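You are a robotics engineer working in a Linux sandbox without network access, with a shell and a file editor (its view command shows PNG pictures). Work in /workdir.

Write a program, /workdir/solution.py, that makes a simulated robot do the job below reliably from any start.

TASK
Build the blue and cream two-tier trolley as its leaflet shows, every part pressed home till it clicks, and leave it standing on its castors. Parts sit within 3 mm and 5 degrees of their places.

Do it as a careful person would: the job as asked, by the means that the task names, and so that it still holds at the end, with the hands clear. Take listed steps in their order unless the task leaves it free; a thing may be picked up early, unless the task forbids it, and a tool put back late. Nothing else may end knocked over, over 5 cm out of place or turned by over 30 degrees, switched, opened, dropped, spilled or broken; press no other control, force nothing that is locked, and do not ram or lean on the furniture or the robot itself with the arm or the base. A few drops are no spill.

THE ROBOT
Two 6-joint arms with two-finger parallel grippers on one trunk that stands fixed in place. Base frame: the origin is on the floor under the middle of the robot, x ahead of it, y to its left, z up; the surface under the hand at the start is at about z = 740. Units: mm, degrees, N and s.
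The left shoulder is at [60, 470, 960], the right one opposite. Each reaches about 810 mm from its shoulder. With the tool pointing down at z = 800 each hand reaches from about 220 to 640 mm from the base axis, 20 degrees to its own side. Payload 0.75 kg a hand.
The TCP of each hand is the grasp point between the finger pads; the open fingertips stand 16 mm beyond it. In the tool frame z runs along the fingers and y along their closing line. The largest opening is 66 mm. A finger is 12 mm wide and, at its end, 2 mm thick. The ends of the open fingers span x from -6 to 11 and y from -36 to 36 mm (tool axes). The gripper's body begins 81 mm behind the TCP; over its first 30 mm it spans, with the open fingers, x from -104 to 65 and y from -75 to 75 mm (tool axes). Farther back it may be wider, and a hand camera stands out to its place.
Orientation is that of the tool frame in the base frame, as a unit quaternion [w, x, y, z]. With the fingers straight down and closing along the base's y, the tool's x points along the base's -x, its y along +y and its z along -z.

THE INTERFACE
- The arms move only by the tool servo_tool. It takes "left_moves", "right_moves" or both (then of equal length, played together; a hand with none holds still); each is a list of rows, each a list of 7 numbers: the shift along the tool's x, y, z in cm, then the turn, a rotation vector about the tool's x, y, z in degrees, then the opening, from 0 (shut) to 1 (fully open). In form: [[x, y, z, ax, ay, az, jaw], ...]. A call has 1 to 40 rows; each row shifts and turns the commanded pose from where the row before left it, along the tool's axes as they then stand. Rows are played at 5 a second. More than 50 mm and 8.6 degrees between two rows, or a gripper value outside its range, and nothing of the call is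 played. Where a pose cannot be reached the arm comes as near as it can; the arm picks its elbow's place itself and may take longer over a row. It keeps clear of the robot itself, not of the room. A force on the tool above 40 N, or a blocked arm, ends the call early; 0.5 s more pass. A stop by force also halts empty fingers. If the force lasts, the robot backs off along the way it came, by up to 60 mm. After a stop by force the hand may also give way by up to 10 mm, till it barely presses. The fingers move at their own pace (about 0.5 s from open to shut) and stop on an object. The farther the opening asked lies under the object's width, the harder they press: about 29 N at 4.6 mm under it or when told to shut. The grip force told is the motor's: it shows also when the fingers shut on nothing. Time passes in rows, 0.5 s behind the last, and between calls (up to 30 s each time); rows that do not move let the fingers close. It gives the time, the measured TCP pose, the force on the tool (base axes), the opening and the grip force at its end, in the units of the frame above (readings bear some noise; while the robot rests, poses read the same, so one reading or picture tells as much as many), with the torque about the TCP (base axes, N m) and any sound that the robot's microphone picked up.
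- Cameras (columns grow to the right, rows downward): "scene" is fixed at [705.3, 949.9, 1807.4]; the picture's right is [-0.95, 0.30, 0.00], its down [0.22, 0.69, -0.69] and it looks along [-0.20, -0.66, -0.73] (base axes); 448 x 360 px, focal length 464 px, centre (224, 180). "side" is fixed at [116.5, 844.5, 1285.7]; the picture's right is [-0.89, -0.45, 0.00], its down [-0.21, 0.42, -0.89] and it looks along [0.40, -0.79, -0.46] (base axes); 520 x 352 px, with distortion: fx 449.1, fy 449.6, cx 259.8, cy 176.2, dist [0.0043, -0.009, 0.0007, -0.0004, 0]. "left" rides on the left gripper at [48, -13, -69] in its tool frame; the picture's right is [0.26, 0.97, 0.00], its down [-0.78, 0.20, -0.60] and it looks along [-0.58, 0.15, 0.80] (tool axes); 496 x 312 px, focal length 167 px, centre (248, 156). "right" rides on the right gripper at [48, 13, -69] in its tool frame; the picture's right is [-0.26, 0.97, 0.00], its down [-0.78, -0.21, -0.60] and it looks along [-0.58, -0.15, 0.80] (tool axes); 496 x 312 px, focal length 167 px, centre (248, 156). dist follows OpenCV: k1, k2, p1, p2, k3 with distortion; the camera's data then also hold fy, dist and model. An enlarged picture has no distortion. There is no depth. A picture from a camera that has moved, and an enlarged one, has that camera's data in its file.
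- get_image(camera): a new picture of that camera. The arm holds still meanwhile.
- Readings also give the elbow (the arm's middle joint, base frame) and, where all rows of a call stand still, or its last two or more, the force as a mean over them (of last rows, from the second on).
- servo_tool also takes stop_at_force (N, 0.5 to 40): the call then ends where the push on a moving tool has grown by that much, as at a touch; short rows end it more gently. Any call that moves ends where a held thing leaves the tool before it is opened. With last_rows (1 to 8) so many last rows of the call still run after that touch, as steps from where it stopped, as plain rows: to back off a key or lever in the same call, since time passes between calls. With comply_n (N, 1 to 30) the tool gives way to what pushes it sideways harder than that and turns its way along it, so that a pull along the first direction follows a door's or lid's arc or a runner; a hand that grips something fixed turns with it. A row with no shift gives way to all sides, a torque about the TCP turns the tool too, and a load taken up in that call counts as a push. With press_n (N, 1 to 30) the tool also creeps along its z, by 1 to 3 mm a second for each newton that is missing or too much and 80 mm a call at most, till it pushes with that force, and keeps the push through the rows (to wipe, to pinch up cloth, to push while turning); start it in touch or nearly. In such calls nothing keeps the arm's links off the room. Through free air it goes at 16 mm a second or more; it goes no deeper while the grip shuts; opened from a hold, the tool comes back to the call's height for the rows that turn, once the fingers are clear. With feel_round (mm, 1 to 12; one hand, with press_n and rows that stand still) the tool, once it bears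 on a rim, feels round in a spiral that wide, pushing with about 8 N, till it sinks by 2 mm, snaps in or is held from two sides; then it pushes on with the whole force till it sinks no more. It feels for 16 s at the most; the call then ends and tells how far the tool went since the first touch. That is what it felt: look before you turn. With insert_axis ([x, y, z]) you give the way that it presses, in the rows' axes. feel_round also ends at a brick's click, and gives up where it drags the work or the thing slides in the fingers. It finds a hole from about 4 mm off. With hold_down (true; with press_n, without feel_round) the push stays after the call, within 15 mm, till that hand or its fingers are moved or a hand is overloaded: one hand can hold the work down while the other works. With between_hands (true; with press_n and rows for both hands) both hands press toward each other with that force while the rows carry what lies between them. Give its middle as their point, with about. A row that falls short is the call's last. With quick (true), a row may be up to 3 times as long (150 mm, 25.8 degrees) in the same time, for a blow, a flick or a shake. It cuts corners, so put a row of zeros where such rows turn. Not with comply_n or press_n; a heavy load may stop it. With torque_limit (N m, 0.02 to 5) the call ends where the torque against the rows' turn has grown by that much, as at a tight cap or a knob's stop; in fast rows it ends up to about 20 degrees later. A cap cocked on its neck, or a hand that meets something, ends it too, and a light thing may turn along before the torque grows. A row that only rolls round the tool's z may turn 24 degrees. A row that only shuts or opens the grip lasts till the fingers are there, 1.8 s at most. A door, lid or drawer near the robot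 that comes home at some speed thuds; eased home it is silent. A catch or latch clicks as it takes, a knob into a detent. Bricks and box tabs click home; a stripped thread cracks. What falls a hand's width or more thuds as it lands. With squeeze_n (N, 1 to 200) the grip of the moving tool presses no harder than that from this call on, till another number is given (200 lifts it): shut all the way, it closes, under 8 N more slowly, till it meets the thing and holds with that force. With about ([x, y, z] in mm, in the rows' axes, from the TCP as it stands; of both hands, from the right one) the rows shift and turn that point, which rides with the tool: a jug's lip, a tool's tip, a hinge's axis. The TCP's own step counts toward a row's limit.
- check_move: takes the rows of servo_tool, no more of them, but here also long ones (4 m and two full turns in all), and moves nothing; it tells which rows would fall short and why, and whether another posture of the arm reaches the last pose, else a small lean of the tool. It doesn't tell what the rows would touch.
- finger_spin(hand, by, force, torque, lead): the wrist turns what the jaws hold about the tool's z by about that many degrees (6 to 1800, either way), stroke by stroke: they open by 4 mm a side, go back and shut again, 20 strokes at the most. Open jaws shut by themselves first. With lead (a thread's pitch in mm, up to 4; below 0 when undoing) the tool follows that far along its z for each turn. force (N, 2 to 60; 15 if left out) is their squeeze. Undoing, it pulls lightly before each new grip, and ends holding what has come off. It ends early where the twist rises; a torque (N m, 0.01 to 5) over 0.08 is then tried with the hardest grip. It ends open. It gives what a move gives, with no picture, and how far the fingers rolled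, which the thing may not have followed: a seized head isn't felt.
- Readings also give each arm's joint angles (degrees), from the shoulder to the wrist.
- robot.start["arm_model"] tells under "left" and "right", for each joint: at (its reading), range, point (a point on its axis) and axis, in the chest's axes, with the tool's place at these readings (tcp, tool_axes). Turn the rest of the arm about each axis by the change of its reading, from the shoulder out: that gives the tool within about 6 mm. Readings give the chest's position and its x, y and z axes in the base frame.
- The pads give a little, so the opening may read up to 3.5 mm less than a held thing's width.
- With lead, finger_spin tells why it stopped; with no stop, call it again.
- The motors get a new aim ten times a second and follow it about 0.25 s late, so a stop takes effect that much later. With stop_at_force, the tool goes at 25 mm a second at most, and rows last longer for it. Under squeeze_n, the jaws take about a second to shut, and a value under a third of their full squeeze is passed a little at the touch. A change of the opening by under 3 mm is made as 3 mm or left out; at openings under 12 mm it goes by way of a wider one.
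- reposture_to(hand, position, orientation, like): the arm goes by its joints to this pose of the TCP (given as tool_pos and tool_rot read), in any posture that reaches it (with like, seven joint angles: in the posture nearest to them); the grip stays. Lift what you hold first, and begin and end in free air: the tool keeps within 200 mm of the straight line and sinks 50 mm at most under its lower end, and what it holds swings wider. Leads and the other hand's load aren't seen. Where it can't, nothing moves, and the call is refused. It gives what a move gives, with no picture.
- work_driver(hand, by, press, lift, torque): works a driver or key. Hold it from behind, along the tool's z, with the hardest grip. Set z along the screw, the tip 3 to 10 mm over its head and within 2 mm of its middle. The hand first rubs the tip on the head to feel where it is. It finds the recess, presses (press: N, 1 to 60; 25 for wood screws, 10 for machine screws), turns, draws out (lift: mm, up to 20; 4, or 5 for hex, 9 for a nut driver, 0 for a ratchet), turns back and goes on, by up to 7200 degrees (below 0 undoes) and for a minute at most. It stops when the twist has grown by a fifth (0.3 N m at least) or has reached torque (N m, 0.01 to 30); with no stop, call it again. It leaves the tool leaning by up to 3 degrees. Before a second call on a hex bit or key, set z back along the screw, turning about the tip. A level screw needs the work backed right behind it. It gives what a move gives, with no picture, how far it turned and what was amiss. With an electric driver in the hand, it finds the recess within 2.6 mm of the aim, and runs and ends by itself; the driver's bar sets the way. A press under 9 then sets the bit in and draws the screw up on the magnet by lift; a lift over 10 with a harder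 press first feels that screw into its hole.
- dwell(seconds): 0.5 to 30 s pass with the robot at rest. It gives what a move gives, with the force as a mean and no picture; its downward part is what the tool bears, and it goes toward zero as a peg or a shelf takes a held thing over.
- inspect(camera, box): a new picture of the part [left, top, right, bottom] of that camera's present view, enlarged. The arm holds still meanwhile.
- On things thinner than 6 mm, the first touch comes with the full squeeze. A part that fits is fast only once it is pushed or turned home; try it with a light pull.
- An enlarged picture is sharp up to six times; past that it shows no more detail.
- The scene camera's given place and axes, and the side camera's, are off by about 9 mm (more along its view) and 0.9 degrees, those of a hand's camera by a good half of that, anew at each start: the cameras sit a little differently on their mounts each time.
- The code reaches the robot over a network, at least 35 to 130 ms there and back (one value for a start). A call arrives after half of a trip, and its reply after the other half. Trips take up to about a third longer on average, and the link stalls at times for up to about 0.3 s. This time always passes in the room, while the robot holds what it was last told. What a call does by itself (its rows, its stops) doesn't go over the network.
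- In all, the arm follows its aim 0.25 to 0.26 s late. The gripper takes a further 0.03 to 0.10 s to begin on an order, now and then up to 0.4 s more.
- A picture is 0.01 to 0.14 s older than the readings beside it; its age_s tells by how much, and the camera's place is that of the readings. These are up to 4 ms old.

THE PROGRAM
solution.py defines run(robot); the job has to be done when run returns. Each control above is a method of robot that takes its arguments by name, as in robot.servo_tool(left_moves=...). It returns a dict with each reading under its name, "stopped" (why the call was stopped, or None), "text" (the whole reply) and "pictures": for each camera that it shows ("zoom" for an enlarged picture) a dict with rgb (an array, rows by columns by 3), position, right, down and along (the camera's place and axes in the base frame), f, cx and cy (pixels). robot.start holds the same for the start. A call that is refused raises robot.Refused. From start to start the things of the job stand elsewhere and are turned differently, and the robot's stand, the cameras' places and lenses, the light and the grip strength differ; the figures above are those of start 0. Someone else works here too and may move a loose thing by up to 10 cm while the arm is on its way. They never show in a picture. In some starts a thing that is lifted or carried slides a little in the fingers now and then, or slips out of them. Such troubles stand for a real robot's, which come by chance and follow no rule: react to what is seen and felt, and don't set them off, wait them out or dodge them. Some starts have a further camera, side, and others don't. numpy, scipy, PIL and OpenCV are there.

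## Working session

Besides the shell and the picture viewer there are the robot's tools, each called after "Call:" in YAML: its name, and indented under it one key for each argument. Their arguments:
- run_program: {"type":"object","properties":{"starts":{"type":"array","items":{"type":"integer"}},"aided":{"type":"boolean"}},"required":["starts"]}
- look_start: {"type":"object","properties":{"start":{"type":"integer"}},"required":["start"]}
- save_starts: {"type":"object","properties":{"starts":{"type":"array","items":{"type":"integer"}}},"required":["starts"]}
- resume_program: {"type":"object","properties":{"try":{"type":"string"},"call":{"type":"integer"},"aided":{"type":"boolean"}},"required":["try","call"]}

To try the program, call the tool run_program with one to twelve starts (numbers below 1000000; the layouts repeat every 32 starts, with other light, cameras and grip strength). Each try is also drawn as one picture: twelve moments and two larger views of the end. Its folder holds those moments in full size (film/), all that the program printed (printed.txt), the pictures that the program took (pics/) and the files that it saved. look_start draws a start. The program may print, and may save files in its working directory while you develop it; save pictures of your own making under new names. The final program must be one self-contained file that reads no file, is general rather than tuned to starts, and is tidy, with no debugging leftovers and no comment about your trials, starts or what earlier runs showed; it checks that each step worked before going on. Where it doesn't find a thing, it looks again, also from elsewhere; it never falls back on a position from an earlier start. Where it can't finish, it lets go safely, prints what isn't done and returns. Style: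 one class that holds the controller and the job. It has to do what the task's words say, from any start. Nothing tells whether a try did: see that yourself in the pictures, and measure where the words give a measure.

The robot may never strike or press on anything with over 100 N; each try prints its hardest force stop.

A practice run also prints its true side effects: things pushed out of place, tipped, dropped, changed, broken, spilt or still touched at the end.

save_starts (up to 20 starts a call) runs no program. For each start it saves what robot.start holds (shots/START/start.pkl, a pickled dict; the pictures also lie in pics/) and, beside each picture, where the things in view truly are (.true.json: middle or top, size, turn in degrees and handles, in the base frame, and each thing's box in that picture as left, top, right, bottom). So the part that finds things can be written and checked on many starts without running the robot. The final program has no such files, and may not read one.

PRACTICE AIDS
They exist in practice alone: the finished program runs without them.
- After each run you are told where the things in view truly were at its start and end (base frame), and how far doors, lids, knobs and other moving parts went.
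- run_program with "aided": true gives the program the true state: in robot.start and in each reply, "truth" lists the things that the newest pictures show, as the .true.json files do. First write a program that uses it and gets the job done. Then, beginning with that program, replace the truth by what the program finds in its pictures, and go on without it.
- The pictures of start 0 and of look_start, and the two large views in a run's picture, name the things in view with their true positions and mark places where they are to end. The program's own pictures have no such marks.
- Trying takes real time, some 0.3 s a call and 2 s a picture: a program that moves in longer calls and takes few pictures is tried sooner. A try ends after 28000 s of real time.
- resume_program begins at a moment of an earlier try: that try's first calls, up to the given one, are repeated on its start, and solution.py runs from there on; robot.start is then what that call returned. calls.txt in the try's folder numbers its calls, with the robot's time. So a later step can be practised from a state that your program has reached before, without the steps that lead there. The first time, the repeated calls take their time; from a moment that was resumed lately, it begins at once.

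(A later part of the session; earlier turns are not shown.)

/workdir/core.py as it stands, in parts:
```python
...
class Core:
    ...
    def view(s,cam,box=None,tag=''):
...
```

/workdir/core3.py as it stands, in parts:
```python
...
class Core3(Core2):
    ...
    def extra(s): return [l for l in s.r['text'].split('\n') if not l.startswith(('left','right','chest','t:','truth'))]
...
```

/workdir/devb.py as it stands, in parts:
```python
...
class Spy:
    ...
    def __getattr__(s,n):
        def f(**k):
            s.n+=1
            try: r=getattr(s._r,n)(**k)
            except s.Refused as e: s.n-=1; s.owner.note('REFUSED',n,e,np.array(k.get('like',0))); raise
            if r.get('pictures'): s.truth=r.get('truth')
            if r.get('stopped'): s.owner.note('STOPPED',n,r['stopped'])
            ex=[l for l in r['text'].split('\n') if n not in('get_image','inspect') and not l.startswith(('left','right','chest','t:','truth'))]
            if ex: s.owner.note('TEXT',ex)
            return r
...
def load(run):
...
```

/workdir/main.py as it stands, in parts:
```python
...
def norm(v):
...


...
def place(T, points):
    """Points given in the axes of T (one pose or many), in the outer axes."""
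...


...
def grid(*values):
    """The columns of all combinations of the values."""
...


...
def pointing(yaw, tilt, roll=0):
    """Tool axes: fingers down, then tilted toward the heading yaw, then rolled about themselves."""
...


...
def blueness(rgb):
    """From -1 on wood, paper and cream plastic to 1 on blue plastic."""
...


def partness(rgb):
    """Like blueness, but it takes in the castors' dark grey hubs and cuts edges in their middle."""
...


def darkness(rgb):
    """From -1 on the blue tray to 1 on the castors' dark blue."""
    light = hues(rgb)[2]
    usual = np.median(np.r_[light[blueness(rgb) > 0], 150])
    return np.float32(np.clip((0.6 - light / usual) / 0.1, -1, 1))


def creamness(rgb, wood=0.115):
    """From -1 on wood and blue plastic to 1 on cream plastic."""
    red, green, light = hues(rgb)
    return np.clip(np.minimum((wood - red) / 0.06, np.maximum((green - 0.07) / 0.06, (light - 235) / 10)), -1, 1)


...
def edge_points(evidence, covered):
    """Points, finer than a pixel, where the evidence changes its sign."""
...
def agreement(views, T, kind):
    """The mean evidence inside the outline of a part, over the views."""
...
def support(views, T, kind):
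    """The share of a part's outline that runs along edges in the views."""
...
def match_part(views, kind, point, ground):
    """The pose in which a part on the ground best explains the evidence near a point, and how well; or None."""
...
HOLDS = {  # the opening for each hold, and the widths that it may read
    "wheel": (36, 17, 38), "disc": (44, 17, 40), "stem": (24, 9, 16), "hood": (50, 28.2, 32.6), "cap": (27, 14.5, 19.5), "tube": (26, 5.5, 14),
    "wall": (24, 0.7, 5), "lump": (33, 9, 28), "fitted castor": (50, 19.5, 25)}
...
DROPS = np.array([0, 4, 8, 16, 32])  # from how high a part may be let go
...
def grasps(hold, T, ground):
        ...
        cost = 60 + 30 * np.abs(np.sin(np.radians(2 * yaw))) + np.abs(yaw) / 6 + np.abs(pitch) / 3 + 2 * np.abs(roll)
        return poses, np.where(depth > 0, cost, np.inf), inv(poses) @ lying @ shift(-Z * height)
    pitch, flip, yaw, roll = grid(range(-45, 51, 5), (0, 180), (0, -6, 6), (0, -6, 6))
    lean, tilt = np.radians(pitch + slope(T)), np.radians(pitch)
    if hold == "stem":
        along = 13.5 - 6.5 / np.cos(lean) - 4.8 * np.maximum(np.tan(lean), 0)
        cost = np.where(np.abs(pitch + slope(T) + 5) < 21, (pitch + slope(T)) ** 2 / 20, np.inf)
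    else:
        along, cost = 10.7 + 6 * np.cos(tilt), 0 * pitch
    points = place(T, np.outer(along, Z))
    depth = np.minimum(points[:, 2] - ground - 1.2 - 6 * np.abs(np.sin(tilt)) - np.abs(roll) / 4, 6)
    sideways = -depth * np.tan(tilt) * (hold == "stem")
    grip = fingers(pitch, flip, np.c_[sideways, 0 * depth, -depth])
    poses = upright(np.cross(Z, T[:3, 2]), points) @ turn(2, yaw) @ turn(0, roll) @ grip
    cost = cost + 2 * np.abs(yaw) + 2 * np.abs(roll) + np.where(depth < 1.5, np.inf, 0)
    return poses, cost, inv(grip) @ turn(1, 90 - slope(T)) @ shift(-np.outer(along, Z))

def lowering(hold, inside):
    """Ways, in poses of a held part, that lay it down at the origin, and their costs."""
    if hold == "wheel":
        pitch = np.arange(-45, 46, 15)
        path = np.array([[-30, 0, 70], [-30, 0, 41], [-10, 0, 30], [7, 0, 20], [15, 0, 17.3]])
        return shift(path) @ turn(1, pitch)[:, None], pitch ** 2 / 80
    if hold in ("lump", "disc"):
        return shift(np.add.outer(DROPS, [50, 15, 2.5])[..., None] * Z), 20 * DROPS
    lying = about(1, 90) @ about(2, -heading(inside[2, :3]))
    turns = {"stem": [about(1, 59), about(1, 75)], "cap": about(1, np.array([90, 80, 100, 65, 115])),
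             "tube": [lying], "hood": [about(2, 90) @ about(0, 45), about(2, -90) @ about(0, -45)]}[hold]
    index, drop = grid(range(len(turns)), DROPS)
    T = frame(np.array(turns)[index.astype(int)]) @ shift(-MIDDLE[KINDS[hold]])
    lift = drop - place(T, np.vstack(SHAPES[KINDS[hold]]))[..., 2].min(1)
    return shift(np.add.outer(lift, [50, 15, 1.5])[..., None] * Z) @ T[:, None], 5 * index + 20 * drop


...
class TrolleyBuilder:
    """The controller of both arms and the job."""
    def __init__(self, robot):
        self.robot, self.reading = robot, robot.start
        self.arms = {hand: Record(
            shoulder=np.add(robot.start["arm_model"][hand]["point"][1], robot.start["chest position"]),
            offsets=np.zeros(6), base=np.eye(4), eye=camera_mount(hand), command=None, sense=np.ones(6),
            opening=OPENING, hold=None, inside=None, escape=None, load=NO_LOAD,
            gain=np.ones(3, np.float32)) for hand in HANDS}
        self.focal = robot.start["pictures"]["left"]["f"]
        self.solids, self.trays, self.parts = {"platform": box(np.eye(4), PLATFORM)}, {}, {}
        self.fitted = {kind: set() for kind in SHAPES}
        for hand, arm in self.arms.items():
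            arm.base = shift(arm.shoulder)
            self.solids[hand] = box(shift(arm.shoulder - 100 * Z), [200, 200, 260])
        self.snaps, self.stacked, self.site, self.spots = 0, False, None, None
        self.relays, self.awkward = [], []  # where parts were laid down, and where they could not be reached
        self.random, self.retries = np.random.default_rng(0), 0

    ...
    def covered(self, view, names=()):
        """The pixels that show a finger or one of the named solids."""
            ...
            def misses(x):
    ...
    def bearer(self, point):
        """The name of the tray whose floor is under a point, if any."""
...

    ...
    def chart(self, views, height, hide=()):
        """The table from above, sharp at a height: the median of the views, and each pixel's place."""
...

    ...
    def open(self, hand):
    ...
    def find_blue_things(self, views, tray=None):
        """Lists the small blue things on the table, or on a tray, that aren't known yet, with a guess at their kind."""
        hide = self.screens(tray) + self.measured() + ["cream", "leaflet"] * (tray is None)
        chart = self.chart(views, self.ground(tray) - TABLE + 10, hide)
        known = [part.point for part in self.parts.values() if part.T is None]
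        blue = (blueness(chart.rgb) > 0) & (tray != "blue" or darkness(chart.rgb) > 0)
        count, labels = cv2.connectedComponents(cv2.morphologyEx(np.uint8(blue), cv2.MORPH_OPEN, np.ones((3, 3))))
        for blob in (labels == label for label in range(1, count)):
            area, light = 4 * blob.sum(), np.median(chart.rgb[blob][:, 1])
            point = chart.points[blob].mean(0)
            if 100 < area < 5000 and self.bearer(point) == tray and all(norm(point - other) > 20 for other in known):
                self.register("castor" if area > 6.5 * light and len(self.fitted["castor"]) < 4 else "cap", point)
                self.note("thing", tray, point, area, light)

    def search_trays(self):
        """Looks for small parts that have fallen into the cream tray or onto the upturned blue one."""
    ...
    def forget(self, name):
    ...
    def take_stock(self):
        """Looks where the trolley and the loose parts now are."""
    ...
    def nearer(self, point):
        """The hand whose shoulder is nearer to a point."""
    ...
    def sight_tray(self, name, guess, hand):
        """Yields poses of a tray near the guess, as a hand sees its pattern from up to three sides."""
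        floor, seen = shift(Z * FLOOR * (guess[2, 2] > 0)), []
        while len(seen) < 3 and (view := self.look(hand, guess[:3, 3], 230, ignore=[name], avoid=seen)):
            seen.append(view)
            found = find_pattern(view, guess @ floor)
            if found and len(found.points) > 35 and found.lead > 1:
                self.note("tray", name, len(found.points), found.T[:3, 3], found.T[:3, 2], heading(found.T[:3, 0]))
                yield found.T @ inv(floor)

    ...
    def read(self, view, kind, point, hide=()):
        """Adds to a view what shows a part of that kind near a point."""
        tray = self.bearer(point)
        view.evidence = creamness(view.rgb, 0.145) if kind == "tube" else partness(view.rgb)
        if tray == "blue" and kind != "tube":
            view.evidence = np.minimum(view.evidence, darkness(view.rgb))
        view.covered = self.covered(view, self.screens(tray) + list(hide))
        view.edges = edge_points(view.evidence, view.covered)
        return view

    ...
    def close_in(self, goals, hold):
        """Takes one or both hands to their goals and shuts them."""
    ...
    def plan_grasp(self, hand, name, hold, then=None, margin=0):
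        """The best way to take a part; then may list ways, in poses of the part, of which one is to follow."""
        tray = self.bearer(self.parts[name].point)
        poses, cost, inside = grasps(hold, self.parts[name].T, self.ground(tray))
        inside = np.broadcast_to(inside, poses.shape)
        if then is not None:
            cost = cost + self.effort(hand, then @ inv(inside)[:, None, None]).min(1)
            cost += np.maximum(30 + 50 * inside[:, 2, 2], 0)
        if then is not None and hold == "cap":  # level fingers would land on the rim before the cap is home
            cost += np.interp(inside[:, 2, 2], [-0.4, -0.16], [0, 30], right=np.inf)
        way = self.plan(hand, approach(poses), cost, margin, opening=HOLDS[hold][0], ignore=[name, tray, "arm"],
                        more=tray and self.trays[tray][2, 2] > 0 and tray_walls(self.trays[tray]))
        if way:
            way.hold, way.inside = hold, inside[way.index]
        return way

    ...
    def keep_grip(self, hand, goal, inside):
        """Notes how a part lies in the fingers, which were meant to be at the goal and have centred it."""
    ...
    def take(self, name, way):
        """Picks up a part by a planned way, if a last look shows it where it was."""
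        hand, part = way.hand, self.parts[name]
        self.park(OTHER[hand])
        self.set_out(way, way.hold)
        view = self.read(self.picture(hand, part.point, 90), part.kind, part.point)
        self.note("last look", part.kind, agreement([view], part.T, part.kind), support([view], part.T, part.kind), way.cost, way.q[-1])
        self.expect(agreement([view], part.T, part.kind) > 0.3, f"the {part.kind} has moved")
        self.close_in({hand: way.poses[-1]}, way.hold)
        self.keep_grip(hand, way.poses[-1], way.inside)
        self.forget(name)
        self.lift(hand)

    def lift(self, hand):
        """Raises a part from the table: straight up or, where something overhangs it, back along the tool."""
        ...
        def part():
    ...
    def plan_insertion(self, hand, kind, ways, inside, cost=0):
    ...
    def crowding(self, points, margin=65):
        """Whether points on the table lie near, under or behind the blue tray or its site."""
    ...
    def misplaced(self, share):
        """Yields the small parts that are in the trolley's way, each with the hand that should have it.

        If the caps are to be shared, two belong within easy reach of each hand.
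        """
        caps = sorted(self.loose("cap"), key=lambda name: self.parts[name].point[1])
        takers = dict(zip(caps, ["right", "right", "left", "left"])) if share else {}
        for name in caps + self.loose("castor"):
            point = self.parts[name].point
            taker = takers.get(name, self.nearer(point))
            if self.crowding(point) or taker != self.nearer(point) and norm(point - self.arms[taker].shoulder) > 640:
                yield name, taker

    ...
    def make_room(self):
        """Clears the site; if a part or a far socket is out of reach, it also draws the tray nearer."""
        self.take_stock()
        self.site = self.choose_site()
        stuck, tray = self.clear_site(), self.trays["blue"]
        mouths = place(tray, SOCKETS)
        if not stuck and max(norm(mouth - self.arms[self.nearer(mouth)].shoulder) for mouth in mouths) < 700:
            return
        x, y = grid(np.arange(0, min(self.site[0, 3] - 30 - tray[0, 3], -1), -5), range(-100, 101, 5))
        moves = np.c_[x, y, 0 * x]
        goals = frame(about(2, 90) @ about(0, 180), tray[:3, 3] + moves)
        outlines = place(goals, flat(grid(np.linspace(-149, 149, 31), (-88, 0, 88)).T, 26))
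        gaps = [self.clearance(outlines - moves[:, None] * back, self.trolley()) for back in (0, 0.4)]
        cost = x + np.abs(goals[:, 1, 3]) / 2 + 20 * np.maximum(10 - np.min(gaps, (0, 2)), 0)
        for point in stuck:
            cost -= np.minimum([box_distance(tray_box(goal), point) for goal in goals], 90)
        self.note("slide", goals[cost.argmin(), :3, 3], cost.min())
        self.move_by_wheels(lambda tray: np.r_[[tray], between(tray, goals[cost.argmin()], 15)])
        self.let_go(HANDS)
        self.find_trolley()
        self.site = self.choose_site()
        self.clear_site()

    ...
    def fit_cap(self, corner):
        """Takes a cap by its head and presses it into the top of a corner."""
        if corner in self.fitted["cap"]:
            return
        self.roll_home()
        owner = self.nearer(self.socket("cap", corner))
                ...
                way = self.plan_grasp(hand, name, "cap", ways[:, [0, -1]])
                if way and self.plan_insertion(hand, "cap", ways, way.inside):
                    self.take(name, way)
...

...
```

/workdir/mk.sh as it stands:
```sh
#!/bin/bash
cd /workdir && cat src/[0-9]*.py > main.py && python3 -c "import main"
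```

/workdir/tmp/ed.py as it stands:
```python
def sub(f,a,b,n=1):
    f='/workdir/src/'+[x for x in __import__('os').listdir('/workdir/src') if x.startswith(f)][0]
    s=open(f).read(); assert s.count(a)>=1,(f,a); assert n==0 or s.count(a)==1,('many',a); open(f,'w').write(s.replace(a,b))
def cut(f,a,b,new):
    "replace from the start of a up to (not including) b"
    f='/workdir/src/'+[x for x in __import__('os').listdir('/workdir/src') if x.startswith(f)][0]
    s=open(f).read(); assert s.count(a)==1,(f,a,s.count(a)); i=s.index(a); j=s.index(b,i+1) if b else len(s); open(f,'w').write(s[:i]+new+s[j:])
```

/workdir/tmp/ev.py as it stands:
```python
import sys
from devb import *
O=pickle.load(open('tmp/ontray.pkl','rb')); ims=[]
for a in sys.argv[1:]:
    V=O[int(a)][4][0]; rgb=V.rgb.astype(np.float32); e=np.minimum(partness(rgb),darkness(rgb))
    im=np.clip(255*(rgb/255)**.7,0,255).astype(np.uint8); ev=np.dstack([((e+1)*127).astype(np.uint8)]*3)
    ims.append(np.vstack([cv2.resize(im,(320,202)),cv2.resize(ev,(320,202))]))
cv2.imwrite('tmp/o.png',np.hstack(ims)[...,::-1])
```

View /workdir/tmp/o.png

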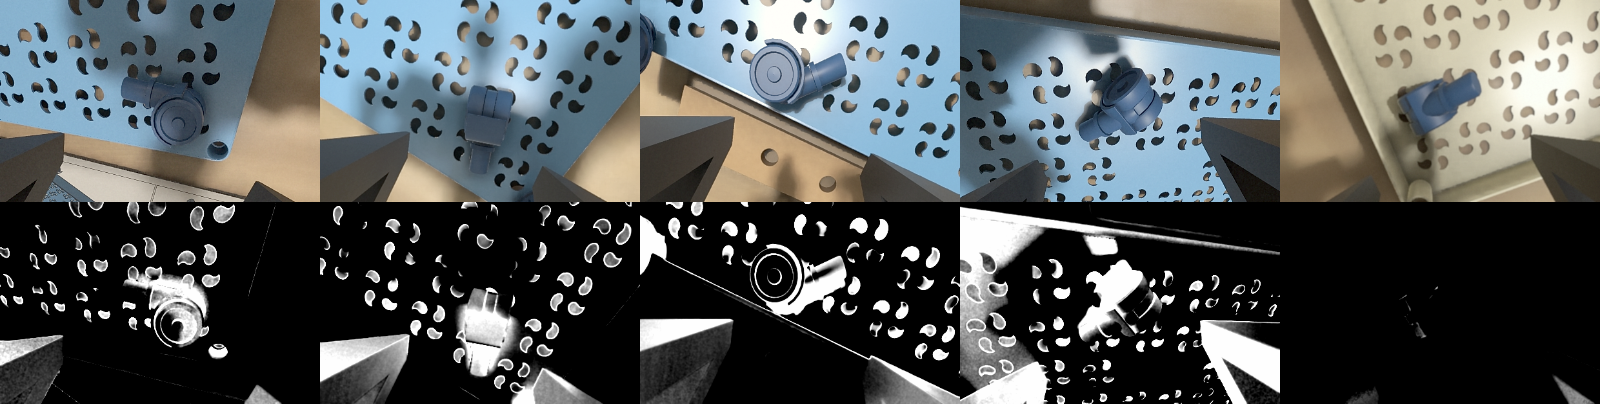

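```bash
cd /workdir && ./py - <<'E'
from ed import *
cut('30','def darkness(rgb):','def creamness(rgb','''def navyness(rgb):
    """From -1 on the blue tray, whose blue is greenish, to 1 on the castors."""
    r, g, b = cv2.split(cv2.GaussianBlur(rgb.astype(np.float32), (0, 0), 1.2))
    return np.clip((b - g - 1.05 * np.abs(g - r) - 1.5) / (0.04 * g + 1), -1, 1)


''')
sub('60','''        view.evidence = creamness(view.rgb, 0.145) if kind == "tube" else partness(view.rgb)
        if tray == "blue" and kind != "tube":
            view.evidence = np.minimum(view.evidence, darkness(view.rgb))
''','''        view.evidence = creamness(view.rgb, 0.145) if kind == "tube" else (navyness if tray == "blue" else partness)(view.rgb)
''')
sub('60','''        blue = (blueness(chart.rgb) > 0) & (tray != "blue" or darkness(chart.rgb) > 0)
''','''        blue = (navyness if tray == "blue" else blueness)(chart.rgb) > 0
''')
E
./mk.sh; sed -i 's/np.minimum(partness(rgb),darkness(rgb))/navyness(rgb)/' tmp/ev.py; ./py tmp/ev.py 0 4 14 9 6
cat > tmp/ev2.py <<'E'
from devb import *
O=pickle.load(open('tmp/ontray.pkl','rb'))
for i,(run,v,p,txt,views) in enumerate(O):
    if not 780<p[2]<800: continue
    for V in views: V.rgb=V.rgb.astype(np.float32); V.evidence=navyness(V.rgb); V.covered=TrolleyBuilder.covered(Record(solids=V.solids),V,[n for n in V.solids if n.startswith('blue ')]); V.edges=edge_points(V.evidence,V.covered)
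    f=match_part(views,'castor',p,774); print(i,run,f and (f.sure,round(f.merit,2),int(f.area),f.point,round(agreement(views,f.T,'castor'),2),round(support(views,f.T,'castor'),2),place(f.T,Z*9)))
E
./py tmp/ev2.py
echo; awk '/MARK cap 3/{f=1} f' runs/060_start81/notes.txt | grep -v "tray \|capped" | cut -c1-150 | head -40
```

```text
0 060_start75 (np.True_, np.float64(1.53), 736, array([541.81,  63.82, 786.16]), np.float64(0.5), np.float64(0.88), array([535.21,  45.31, 786.13]))
1 060_start75 (np.True_, np.float64(1.68), 982, array([541.87,  64.01, 785.78]), np.float64(0.66), np.float64(0.95), array([535.11,  45.56, 785.72]))
4 060_start77 (np.False_, np.float64(1.11), 475, array([484.37,  98.54, 788.95]), np.float64(0.32), np.float64(0.49), array([502.15, 105.34, 784.07]))
5 060_start77 (np.False_, np.float64(1.25), 638, array([483.71,  99.46, 788.85]), np.float64(0.48), np.float64(0.53), array([501.16, 107.2 , 784.17]))
6 060_start81 (np.True_, np.float64(1.71), 1035, array([466.76,  13.33, 788.66]), np.float64(0.71), np.float64(0.86), array([484.  ,   5.99, 782.76]))
9 060_start82 (np.False_, np.float64(1.49), 462, array([437.68,  17.05, 787.83]), np.float64(0.45), np.float64(0.78), array([451.15,   3.67, 782.79]))
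10 060_start82 (np.True_, np.float64(1.69), 928, array([438.1 ,  16.65, 788.26]), np.float64(0.67), np.float64(0.87), array([451.76,   3.86, 782.25]))
11 060_start82 None
13 060_start97 (np.True_, np.float64(1.59), 895, array([505.22, 194.16, 785.68]), np.float64(0.67), np.float64(0.87), array([485.71, 191.89, 786.21]))
14 060_start100 (np.False_, np.float64(1.38), 624, array([424.77,  52.03, 785.52]), np.float64(0.48), np.float64(0.75), array([435.05,  35.29, 785.88]))
15 060_start100 (np.False_, np.float64(1.5), 783, array([425.49,  51.88, 784.72]), np.float64(0.48), np.float64(0.89), array([435.59,  35.06, 785.75]))
16 060_start100 (np.True_, np.float64(1.48), 602, array([424.68,  52.58, 786.21]), np.float64(0.54), np.float64(0.83), array([434.99,  35.86, 785.86]))

[2444 t3362 v472] MARK cap 3 12
[2445 t3362 v472] TEXT ['stops so far: 1, the hardest at 54 N']
[2446 t3364 v472] TEXT ['stops so far: 1, the hardest at 54 N']
[2447 t3365 v472] TEXT ['stops so far: 1, the hardest at 54 N']
[2449 t3366 v473] TEXT ['stops so far: 1, the hardest at 54 N']
[2450 t3368 v473] TEXT ['stops so far: 1, the hardest at 54 N']
[2451 t3370 v473] TEXT ['stops so far: 1, the hardest at 54 N']
[2453 t3371 v474] TEXT ['stops so far: 1, the hardest at 54 N']
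[2454 t3374 v474] TEXT ['stops so far: 1, the hardest at 54 N']
[2456 t3375 v475] TEXT ['stops so far: 1, the hardest at 54 N']
[2457 t3376 v475] TEXT ['stops so far: 1, the hardest at 54 N']
[2458 t3379 v475] TEXT ['stops so far: 1, the hardest at 54 N']
[2459 t3380 v476] examine cap True 1.61 [562.85 109.82 974.17] [-0.06 -0.01  1.  ] [-0.24  0.97 -0.01]
[2460 t3380 v476] TEXT ['stops so far: 1, the hardest at 54 N']
[2461 t3382 v476] TEXT ['stops so far: 1, the hardest at 54 N']
[2462 t3383 v476] TEXT ['stops so far: 1, the hardest at 54 N']
[2463 t3384 v477] last look cap 0.88 0.97 24.63 [-43.08  38.52  53.33  25.3   67.71 -56.23]
[2464 t3384 v477] TEXT ['stops so far: 1, the hardest at 54 N']
[2465 t3387 v477] TEXT ['stops so far: 1, the hardest at 54 N']
[2466 t3389 v477] TEXT ['stops so far: 1, the hardest at 54 N']
[2467 t3390 v477] TEXT ['stops so far: 1, the hardest at 54 N']
[2468 t3391 v477] TEXT ['stops so far: 1, the hardest at 54 N']
[2469 t3392 v477] TEXT ['stops so far: 1, the hardest at 54 N']
[2470 t3393 v477] TEXT ['stops so far: 1, the hardest at 54 N']
[2470 t3395 v477] took cap [16.4]
[2470 t3395 v477] lift [60, 55, 64]
[2471 t3395 v477] TEXT ['stops so far: 1, the hardest at 54 N']
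[2471 t3397 v477] insert cap 0 7 29.33 [-32.63  11.26  91.15 -27.5   56.66  51.06]
[2472 t3397 v477] TEXT ['stops so far: 1, the hardest at 54 N']
[2473 t3400 v477] TEXT ['stops so far: 1, the hardest at 54 N']
[2474 t3402 v477] TEXT ['stops so far: 1, the hardest at 54 N']
[2476 t3403 v478] TEXT ['stops so far: 1, the hardest at 54 N']
[2477 t3405 v478] TEXT ['stops so far: 1, the hardest at 54 N']
[2479 t3406 v479] TEXT ['stops so far: 1, the hardest at 54 N']
[2480 t3408 v479] TEXT ['stops so far: 1, the hardest at 54 N']
[2482 t3409 v480] TEXT ['stops so far: 1, the hardest at 54 N']
[2482 t3411 v480] watch cap 2 0.61 [ 2.25 -0.4  -1.65] [0. 6. 0.]
[2483 t3411 v480] TEXT ['stops so far: 1, the hardest at 54 N']
[2484 t3414 v480] TEXT ['stops so far: 1, the hardest at 54 N']
[2485 t3415 v480] TEXT ['stops so far: 1, the hardest at 54 N']
```

View /workdir/tmp/o.png

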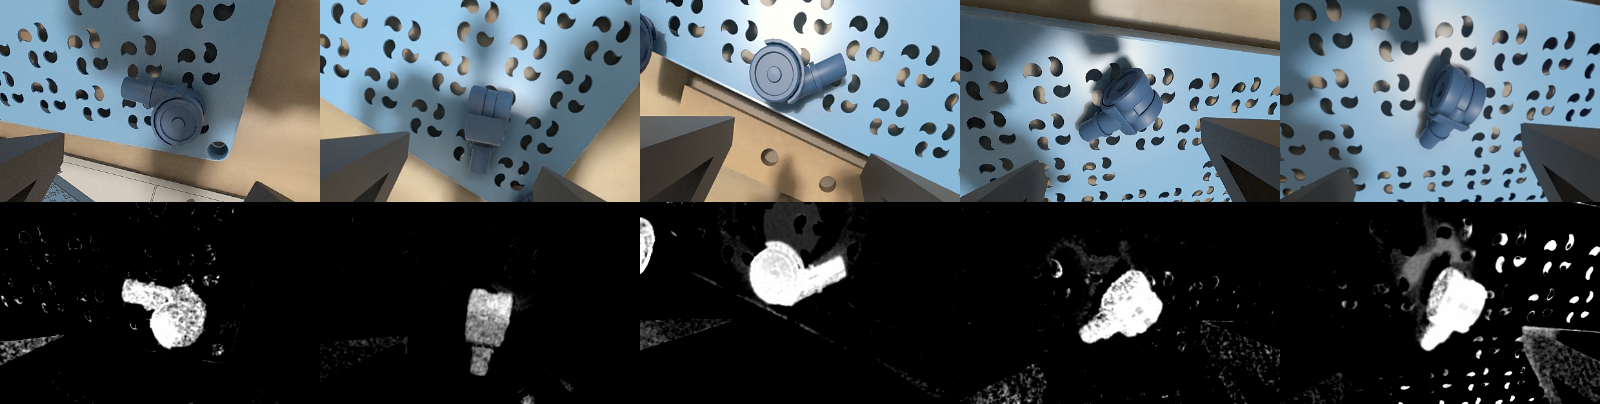

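```bash
cd /workdir && ./py - <<'E'
from ed import *
sub('30','(b - g - 1.05 * np.abs(g - r) - 1.5) / (0.04 * g + 1)','(b - g - 0.92 * np.abs(g - r) - 1.5) / (0.02 * g + 0.7)')
E
./mk.sh; sed -i "s/print(i,run,f and.*/print(i,run,f and (bool(f.sure),int(f.area),'%.2f %.2f'%(agreement(views,f.T,'castor'),support(views,f.T,'castor')),place(f.T,Z*9).round().tolist()))/" tmp/ev2.py; ./py tmp/ev2.py
sed -i "s/not l.startswith(('left','right','chest','t:','truth'))/not l.startswith(('left','right','chest','t:','truth','stops so far'))/" devb.py
grep -v "stops so far: 1, the hardest at 54 N'\]$" runs/060_start81/notes.txt > tmp/n81.txt; grep -B4 -A1 "STOPPED" tmp/n81.txt | cut -c1-170; echo; awk '/MARK cap 3/{f=1} f' tmp/n81.txt | grep -v "tray \|capped" | cut -c1-130 | sed -n 7,26p
```

```text
0 060_start75 (True, 1196, '0.85 0.99', [535.0, 45.0, 787.0])
1 060_start75 (True, 1311, '0.91 0.99', [535.0, 46.0, 786.0])
4 060_start77 (True, 1007, '0.76 0.88', [500.0, 106.0, 783.0])
5 060_start77 (True, 1018, '0.80 0.92', [500.0, 106.0, 783.0])
6 060_start81 (True, 1291, '0.90 0.99', [484.0, 5.0, 784.0])
9 060_start82 (True, 890, '0.78 0.93', [451.0, 3.0, 784.0])
10 060_start82 (True, 1225, '0.88 0.97', [451.0, 3.0, 783.0])
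11 060_start82 None
13 060_start97 (True, 1147, '0.87 0.98', [486.0, 192.0, 786.0])
14 060_start100 (True, 1056, '0.81 0.91', [435.0, 35.0, 787.0])
15 060_start100 (True, 1275, '0.85 0.98', [435.0, 35.0, 786.0])
16 060_start100 (True, 922, '0.84 0.93', [435.0, 35.0, 786.0])
[1118 t1543 v225] grasps [473.76 171.67 752.49] left [('left', 'stem', 5), ('left', 'disc', 100)]
[1122 t1548 v226] last look castor 0.87 0.87 35.2 [-32.55  45.29  78.45  -3.29  57.22  60.97]
[1129 t1559 v226] took stem [13.6]
[1129 t1559 v226] lift [56, 46, 48]
[1130 t1559 v226] STOPPED servo_tool stopped in row 7 (left hand): the held thing left the tool; the commanded pose is now the measured one
[1130 t1559 v226] TEXT ['stopped in row 7 (left hand): the held thing left the tool; the commanded pose is now the measured one']
--
[1535 t2153 v288] DROP tube blue [572.32 -78.61 840.01]
[1538 t2158 v288] TROUBLE dropped for practice
[1547 t2170 v290] watch tube 2 0.03 [26.69 -0.   -7.31] [ 99.88   4.5  -66.61]
[1547 t2170 v290] lay [ 471.  -310.   746.2] 80.0 50.21 [ 29.35  45.48  86.09 -27.31  70.4  140.98]
[1551 t2177 v290] STOPPED servo_tool stopped in row 4 (right hand): the force on the tool passed its limit at 54 N (the readings are from after the stop); the commanded p
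[1551 t2177 v290] TEXT ['stops so far: 1, the hardest at 54 N', 'stopped in row 4 (right hand): the force on the tool passed its limit at 54 N (the readings are from afte
--
[2323 t3207 v447] last look cap 0.81 0.97 89.14 [41.96 36.4  54.78 -4.85 64.36  4.67]
[2330 t3218 v447] took lump [16.4]
[2330 t3218 v447] lift [72, 62, 68]
[2331 t3221 v447] lay [ 421.  -270.   746.2] 40.0 -48.48 [  18.55   37.77   98.78   25.07   57.11 -130.79]
[2333 t3222 v447] STOPPED reposture_to stopped (right hand): the held thing left the tool; the commanded pose is now the measured one
[2333 t3222 v447] TEXT ['heard: thud', 'stops so far: 1, the hardest at 54 N', 'stopped (right hand): the held thing left the tool; the commanded pose is now the measured

[2482 t3411 v480] watch cap 2 0.61 [ 2.25 -0.4  -1.65] [0. 6. 0.]
[2486 t3420 v480] hooked [-1.14  4.8  -5.79] 16.4
[2488 t3423 v480] push 9 [0, 0] [-0.07  0.77  2.36] [[1.5, -2.6, 14.4]]
[2489 t3424 v480] push 13 [0, 0] [0.44 2.13 2.02] [[2.4, -3.4, 18.4]]
[2490 t3425 v480] push 17 [0, 0] [-0.32  3.13  1.91] [[-0.2, -1.3, 22.4]]
[2493 t3430 v480] insert cap 0 33 39.62 [-39.9    4.84 102.29  -7.18  36.94   6.36]
[2504 t3442 v483] watch cap 2 0.66 [-0.7 -1.5  0.3] [0.  1.2 0. ]
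[2510 t3454 v483] hooked [ 4.22 -1.8  -5.62] 16.4
[2512 t3456 v483] push 9 [0, 0] [-0.94  0.83  3.1 ] [[-1.4, 0.1, 12.1]]
[2513 t3457 v483] push 13 [0, 0] [-1.16  0.96  2.89] [[-1.3, 0.7, 15.9]]
[2514 t3458 v483] push 17 [0, 0] [-2.53  1.05  2.7 ] [[-2.3, 1.4, 21.6]]
[2517 t3463 v483] insert cap 0 7 44.56 [-29.72   8.42  98.06 -37.71  50.43  61.2 ]
[2528 t3476 v486] watch cap 2 0.61 [0.62 1.3  0.74] [-0.  -2.7  0. ]
[2535 t3489 v486] hooked [-1.53  3.45 -6.55] 16.4
[2537 t3492 v486] push 9 [0, 0] [0.28 1.07 1.54] [[0.2, -0.7, 12.2]]
[2538 t3493 v486] push 13 [0, 0] [0.03 2.72 1.38] [[0.3, -1.1, 17.1]]
[2539 t3494 v486] push 17 [0, 0] [0.22 3.32 1.21] [[0.1, 0.4, 22.4]]
[2542 t3499 v486] TROUBLE a cap didn't click
[2544 t3502 v486] TROUBLE there is no free place on the table
[2546 t3506 v486] TROUBLE there is no free place on the table
```

```bash
cd /workdir && ./py - <<'E'
from ed import *
sub('30','''        along, cost = 10.7 + 6 * np.cos(tilt), 0 * pitch''','''        along, cost = 10.7 + 6 * np.abs(np.cos(lean)) + 6 * max(T[2, 2], 0), 0 * pitch''')
sub('30','''    index, drop = grid(range(len(turns)), DROPS)
''','''    turns, extra = [*turns, pointing(0, 0) @ inside[:3, :3]], np.r_[5 * np.arange(len(turns)), 200]
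    index, drop = grid(range(len(turns)), DROPS).astype(int)
''')
sub('30','''np.array(turns)[index.astype(int)]''','''np.array(turns)[index]''')
sub('30','''T[:, None], 5 * index + 20 * drop''','''T[:, None], extra[index] + 20 * drop''')
sub('50','''        self.random, self.retries =''','''        self.misses = []  # where a hold failed, and which
        self.random, self.retries =''')
sub('70','''        inside = np.broadcast_to(inside, poses.shape)
''','''        cost = cost + sum(100 for point, failed in self.misses if failed == hold and norm(point - self.parts[name].point) < 6)
        inside = np.broadcast_to(inside, poses.shape)
''')
sub('70','''        self.close_in({hand: way.poses[-1]}, way.hold)
        self.keep_grip(hand, way.poses[-1], way.inside)
        self.forget(name)
        self.lift(hand)
''','''        self.misses.append((part.point, way.hold))
        self.close_in({hand: way.poses[-1]}, way.hold)
        self.keep_grip(hand, way.poses[-1], way.inside)
        self.forget(name)
        self.lift(hand)
        self.misses.pop()
''')
sub('70','''                if way and self.plan_insertion(hand, "cap", ways, way.inside):''','''                if way and way.cost < 200 + 50 * len(self.relays) and self.plan_insertion(hand, "cap", ways, way.inside):''')
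E
./mk.sh; for r in 060_start97 058_start78; do grep -B13 "could not be handed" runs/$r/notes.txt | grep -v "lift\|last look\|grasps" | cut -c1-150 | head -13; echo; done;  grep -B7 "blue tray is not\|part isn't" runs/060_start82/notes.txt | cut -c1-150
```

```text
[816 t1072 v170] took stem [10.7]
[817 t1075 v170] meet [430.   0. 910.] [0.   0.71 0.71] 15.14 [ 40.27  33.82  76.8   45.2   49.1  111.82]
[827 t1091 v170] taker 11.25 [-35.41  38.22  69.02 -50.04  67.43  -8.13] [ 0.69  0.94 -0.39]
[828 t1092 v170] handed 28.1 [ 0.67  1.56 -0.26] [-0.01  0.35  0.42]
[838 t1106 v172] watch castor 2 0.44 [-0.8   0.2  -1.01] [ 0.   0.3 -0. ]
[842 t1114 v172] taker 11.22 [-35.42  38.84  67.81 -49.53  67.82  -8.73] [-0.07  0.13  0.65]
[843 t1116 v172] handed 28.1 [-0.22 -0.12 -0.07] [ 0.07 -0.13 -0.16]
[853 t1129 v174] watch castor 2 0.45 [-0.21 -0.1  -0.61] [ 0.  -0.9  0. ]
[860 t1142 v174] taker 11.3 [-35.23  38.92  68.4  -50.75  67.42  -7.51] [ 0.11 -0.13 -0.38]
[861 t1143 v174] handed 27.9 [-0.01 -0.39 -0.34] [ 0.32 -0.13 -0.31]
[871 t1157 v176] watch castor 2 0.48 [ 0.45 -1.    0.92] [ 0.   1.5 -0. ]
[871 t1157 v176] TROUBLE a part could not be handed over
--

[149 t184 v40] examine castor True 1.69 [305.84  87.35 754.37] [-0.21  0.83  0.51] [-0.98 -0.21 -0.05]
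[160 t200 v41] took stem [10.7]
[161 t203 v41] meet [380.   0. 910.] [0.43 0.74 0.52] 9.35 [53.6  27.01 82.43  9.68 39.3  -7.23]
[171 t219 v41] taker 8.84 [-33.35  41.33  72.91 -63.12  75.83  17.8 ] [ 0.11 -9.98 -4.26]
[180 t230 v43] watch castor 2 0.38 [ 6.91 -0.5  10.64] [-0.  16.2  0. ]
[186 t242 v43] taker 10.72 [-30.88  47.89  73.47 -77.64  82.15  28.65] [ 0.26 -0.02 -0.1 ]
[187 t243 v43] handed 36.9 [0.55 4.64 0.24] [ 0.13 -0.39 -0.37]
[198 t257 v45] watch castor 2 0.41 [-2.22 -0.2  -3.86] [-0.   7.2  0. ]
[207 t273 v45] taker 12.89 [-30.38  51.29  72.96 -84.09  86.13  32.42] [ 1.23  0.01 -0.18]
[208 t274 v45] handed 33.6 [1.8  2.55 2.56] [-0.09  0.01  0.08]
[219 t289 v47] watch castor 2 0.48 [-0.92  0.2  -2.4 ] [-0.   4.2  0. ]
[219 t289 v47] TROUBLE a part could not be handed over
--

[764 t1037 v160] last look castor 0.86 0.95 11.18 [ 59.45  48.24  78.04 -11.27  76.1  -21.61]
[771 t1048 v160] took stem [10.6]
[771 t1048 v160] lift [0, 0, 0]
[772 t1050 v160] meet [330.   0. 910.] [0.74 0.43 0.52] 15.05 [  65.13   26.28   83.45  -17.76   50.63 -132.23]
[785 t1072 v160] taker 12.95 [-39.34  43.64  69.38 -56.75  82.22  31.46] [-1.75 -1.78 -1.21]
[786 t1073 v160] handed 30.6 [-0.7  -1.   -1.14] [-0.89  0.26 -0.14]
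[789 t1080 v160] insert castor 0 1 8.56 [-24.86  50.96  61.36  -9.54  58.7   57.84]
[791 t1083 v160] TROUBLE the blue tray is not to be seen
--
[906 t1235 v192] last look castor 0.91 0.95 127.54 [  3.81  38.11  93.28   4.7   48.39 -89.81]
[913 t1246 v192] took stem [10.6]
[913 t1246 v192] lift [4, 3, 3]
[914 t1248 v192] meet [380.   0. 910.] [ 0.   -0.71  0.71] 12.97 [-46.59  27.48  91.1  -51.53  38.66 -96.8 ]
[919 t1259 v192] taker 10.05 [41.66 22.65 93.76 51.25 42.28 12.45] [ 0.24  0.39 -0.08]
[920 t1260 v192] handed 35.0 [ 1.21 -0.55  0.18] [0.26 0.39 0.1 ]
[931 t1275 v194] watch castor 2 0.25 [3.43 1.2  0.49] [0.  1.5 0. ]
[931 t1275 v194] TROUBLE a part isn't where it was in the fingers
```

```bash
cd /workdir && ./py - <<'E'
from ed import *
sub('30','"hood": (50, 28.2, 32.6)','"hood": (50, 27.4, 32.6)')
sub('60','230, ignore=[name], avoid=seen','230, ignore=[name, *self.parts], avoid=seen')
sub('70','''            self.take_stock()
        if self.stacked:''','''            self.take_stock()
            self.search_trays()
        if self.stacked:''')
sub('70','''            if self.crowding(point) or taker != self.nearer(point) and norm(point - self.arms[taker].shoulder) > 640:''','''            far = taker != self.nearer(point) and norm(point - self.arms[taker].shoulder) > 640
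            if far or self.crowding(point) or self.bearer(point):''')
E
./mk.sh; cat runs/05[6-9]_start*/notes.txt | grep -o "handed [0-9.]*" | awk '$2>20{printf "%d\n",$2}' | sort -n | uniq -c | tr '\n' ' '; echo; awk '/DROP tube/{f=1} f' runs/060_start82/notes.txt | grep -E "TROUBLE|stray|tube fit|grasps|last look|took|MARK" | cut -c1-135 | sed -n 12,44p; awk '/DROP tube/{f=1} f' runs/060_start100/notes.txt | grep -B8 "TROUBLE.*\(lost\|socket\)" | cut -c1-135
```

```text
      2 27       2 28      59 29      72 30       1 31       1 33       1 34       1 36 
[2148 t2874 v490] stray [286.6   84.89 825.14] -121.31 -21.69
[2148 t2874 v490] tube fit 0.64 0.44 [495.   438.71 762.  ] [-3.   44.71  0.  ] 0.0
[2148 t2874 v490] grasps [495.   438.71 762.  ] left [('left', 'tube', 18)]
[2152 t2879 v491] last look tube 0.45 0.73 18.86 [-4.92 49.95 74.64  2.25 85.15 -4.05]
[2159 t2890 v491] took tube [10.8]
[2203 t2951 v499] MARK tube 3 7
[2218 t2970 v503] tube fit -0.96 0.0 [494. 444. 762.] [0. 6. 0.] 0.0
[2229 t2983 v506] tube fit 0.23 0.16 [ 247.95 -633.06  746.14] [-2.05  0.94 -0.06] 0.01
[2311 t3078 v530] stray [ 458.58 -127.12  790.78] 101.72 -41.23
[2321 t3093 v533] tube fit 0.0 0.07 [ 458.58 -127.12  790.78] [0. 0. 0.] -41.23
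[2351 t3127 v541] stray [ 466.02 -126.62  789.25] -118.96 37.46
[2363 t3148 v544] stray [283.75 -94.95 805.83] 169.29 -47.58
[2363 t3148 v544] tube fit -0.04 0.03 [ 472.49 -130.2   789.25] [ 6.46 -3.59  0.  ] 37.4
[2390 t3176 v552] stray [389.39  43.53 754.21] 86.91 -3.99
[2390 t3176 v552] stray [ 465.11 -118.94  786.41] -126.08 39.04
[2390 t3176 v552] stray [375.89 -63.32 787.35] -88.85 -6.8
[2390 t3176 v552] TROUBLE no further tube is to be found
[2440 t3240 v566] tube fit -0.21 0.15 [383.5   43.95 754.2 ] [-5.88  0.42 -0.01] -3.98
[2451 t3254 v569] tube fit -0.19 0.06 [364.44 -61.92 787.53] [-11.46   1.41   0.18] -6.79
[2464 t3270 v572] tube fit -0.16 0.03 [ 471.79 -123.81  786.41] [ 6.68 -4.88 -0.  ] 38.97
[2474 t3280 v575] stray [ 681.61 -354.14  817.28] -165.24 21.17
[2474 t3280 v575] tube fit 0.6 0.16 [ 242.81 -460.51  746.2 ] [-3.19  1.49 -0.  ] -0.01
[2474 t3280 v575] grasps [ 242.81 -460.51  746.2 ] right []
[2474 t3280 v575] grasps [ 242.81 -460.51  746.2 ] right []
[2474 t3280 v575] grasps [ 242.81 -460.51  746.2 ] right [('right', 'tube', 138)]
[2478 t3285 v576] last look tube -0.35 0.09 138.51 [ -8.26  15.12 144.42  -2.22  35.42  87.7 ]
[2478 t3285 v576] TROUBLE the tube has moved
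[2530 t3348 v590] stray [ 255.77 -394.93  782.5 ] -107.86 67.1
[2530 t3348 v590] tube fit 0.61 0.13 [ 242.76 -461.09  746.19] [-0.05 -0.58 -0.01] -0.01
[2530 t3348 v590] grasps [ 242.76 -461.09  746.19] right []
[2530 t3348 v590] grasps [ 242.76 -461.09  746.19] right []
[2530 t3348 v590] grasps [ 242.76 -461.09  746.19] right [('right', 'tube', 142)]
[2534 t3353 v591] last look tube 0.68 0.06 142.62 [ 10.53  15.29 143.97   6.23  35.59 -80.69]
[3374 t4222 v862] last look tube 0.82 0.98 35.6 [-2.19 53.51 63.51 -5.05 80.84 -7.11]
[3381 t4233 v862] took tube [10.8]
[3381 t4233 v862] lift [7, 6, 6]
[3382 t4236 v862] insert tube 0 7 12.63 [-23.76  30.64 120.59  62.45 -57.07 -25.28]
[3383 t4237 v862] REFUSED reposture_to it found no way there; nothing moved [ 21.91  31.31   0.   127.83 -51.3  -80.98   1.21]
[3384 t4239 v862] REFUSED reposture_to it found no way there; nothing moved [ 21.91  31.31   0.   127.83 -51.3  -80.98   1.21]
[3385 t4239 v862] STOPPED reposture_to stopped (left hand): the held thing left the tool; the commanded pose is now the measured one
[3385 t4239 v862] TEXT ['heard: thud', 'stopped (left hand): the held thing left the tool; the commanded pose is now the measured one']
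[3385 t4241 v862] TROUBLE the left hand lost its load or met something
--
[3554 t4437 v912] tube fit -0.27 0.03 [417.05  28.03 785.46] [-4.9  -0.77  0.  ] 24.93
[3563 t4447 v915] stray [492.55 105.65 786.17] -148.41 80.56
[3563 t4447 v915] tube fit 0.21 0.01 [417.59  63.55 766.47] [-9.04 -1.46  0.  ] 23.93
[3573 t4456 v918] tube fit 0.84 0.42 [684.27 284.25 746.27] [1.63 1.31 0.07] -0.01
[3573 t4456 v918] grasps [684.27 284.25 746.27] left [('left', 'tube', 223)]
[3577 t4461 v919] last look tube 0.89 0.64 223.44 [-13.37  66.92  36.61  -0.01  59.64 -94.16]
[3584 t4471 v919] took tube [10.8]
[3584 t4471 v919] lift [0, 0, 0]
[3585 t4474 v919] TROUBLE a tube's socket can't be reached
```

```bash
cd /workdir; ls; cat solution.py; wc -l src/*.py; cat mk.sh; cat sims.sh
```

```text
__pycache__
core.py
core3.py
dev.py
devb.py
final.py
main.py
main_053.py
main_057.py
mk.sh
mont.py
pics
py
rep.sh
runs
shots
show.py
sil.py
sims.sh
solution.py
src
src_052
src_053
src_055
src_057
src_058
start0
tmp
truth.py
vis0.py
import sys; sys.path.insert(0,'/workdir')
from devb import *
def run(robot): go(robot,Butter.build,Butter)
   239 src/10_math.py
   131 src/20_pattern.py
   456 src/30_parts.py
   369 src/50_control.py
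   479 src/60_survey.py
   819 src/70_handle.py
     3 src/90_run.py
  2496 total
#!/bin/bash
cd /workdir && cat src/[0-9]*.py > main.py && python3 -c "import main"
export OMP_NUM_THREADS=1; cd /workdir; (./py tmp/sim.py 0 1 2 3 4 5 6 7 8 9 > tmp/s1.txt 2>&1 &  ./py tmp/sim.py 10 11 12 13 14 15 16 17 18 19 > tmp/s2.txt 2>&1; wait); cat tmp/s1.txt tmp/s2.txt | cut -c1-200
```

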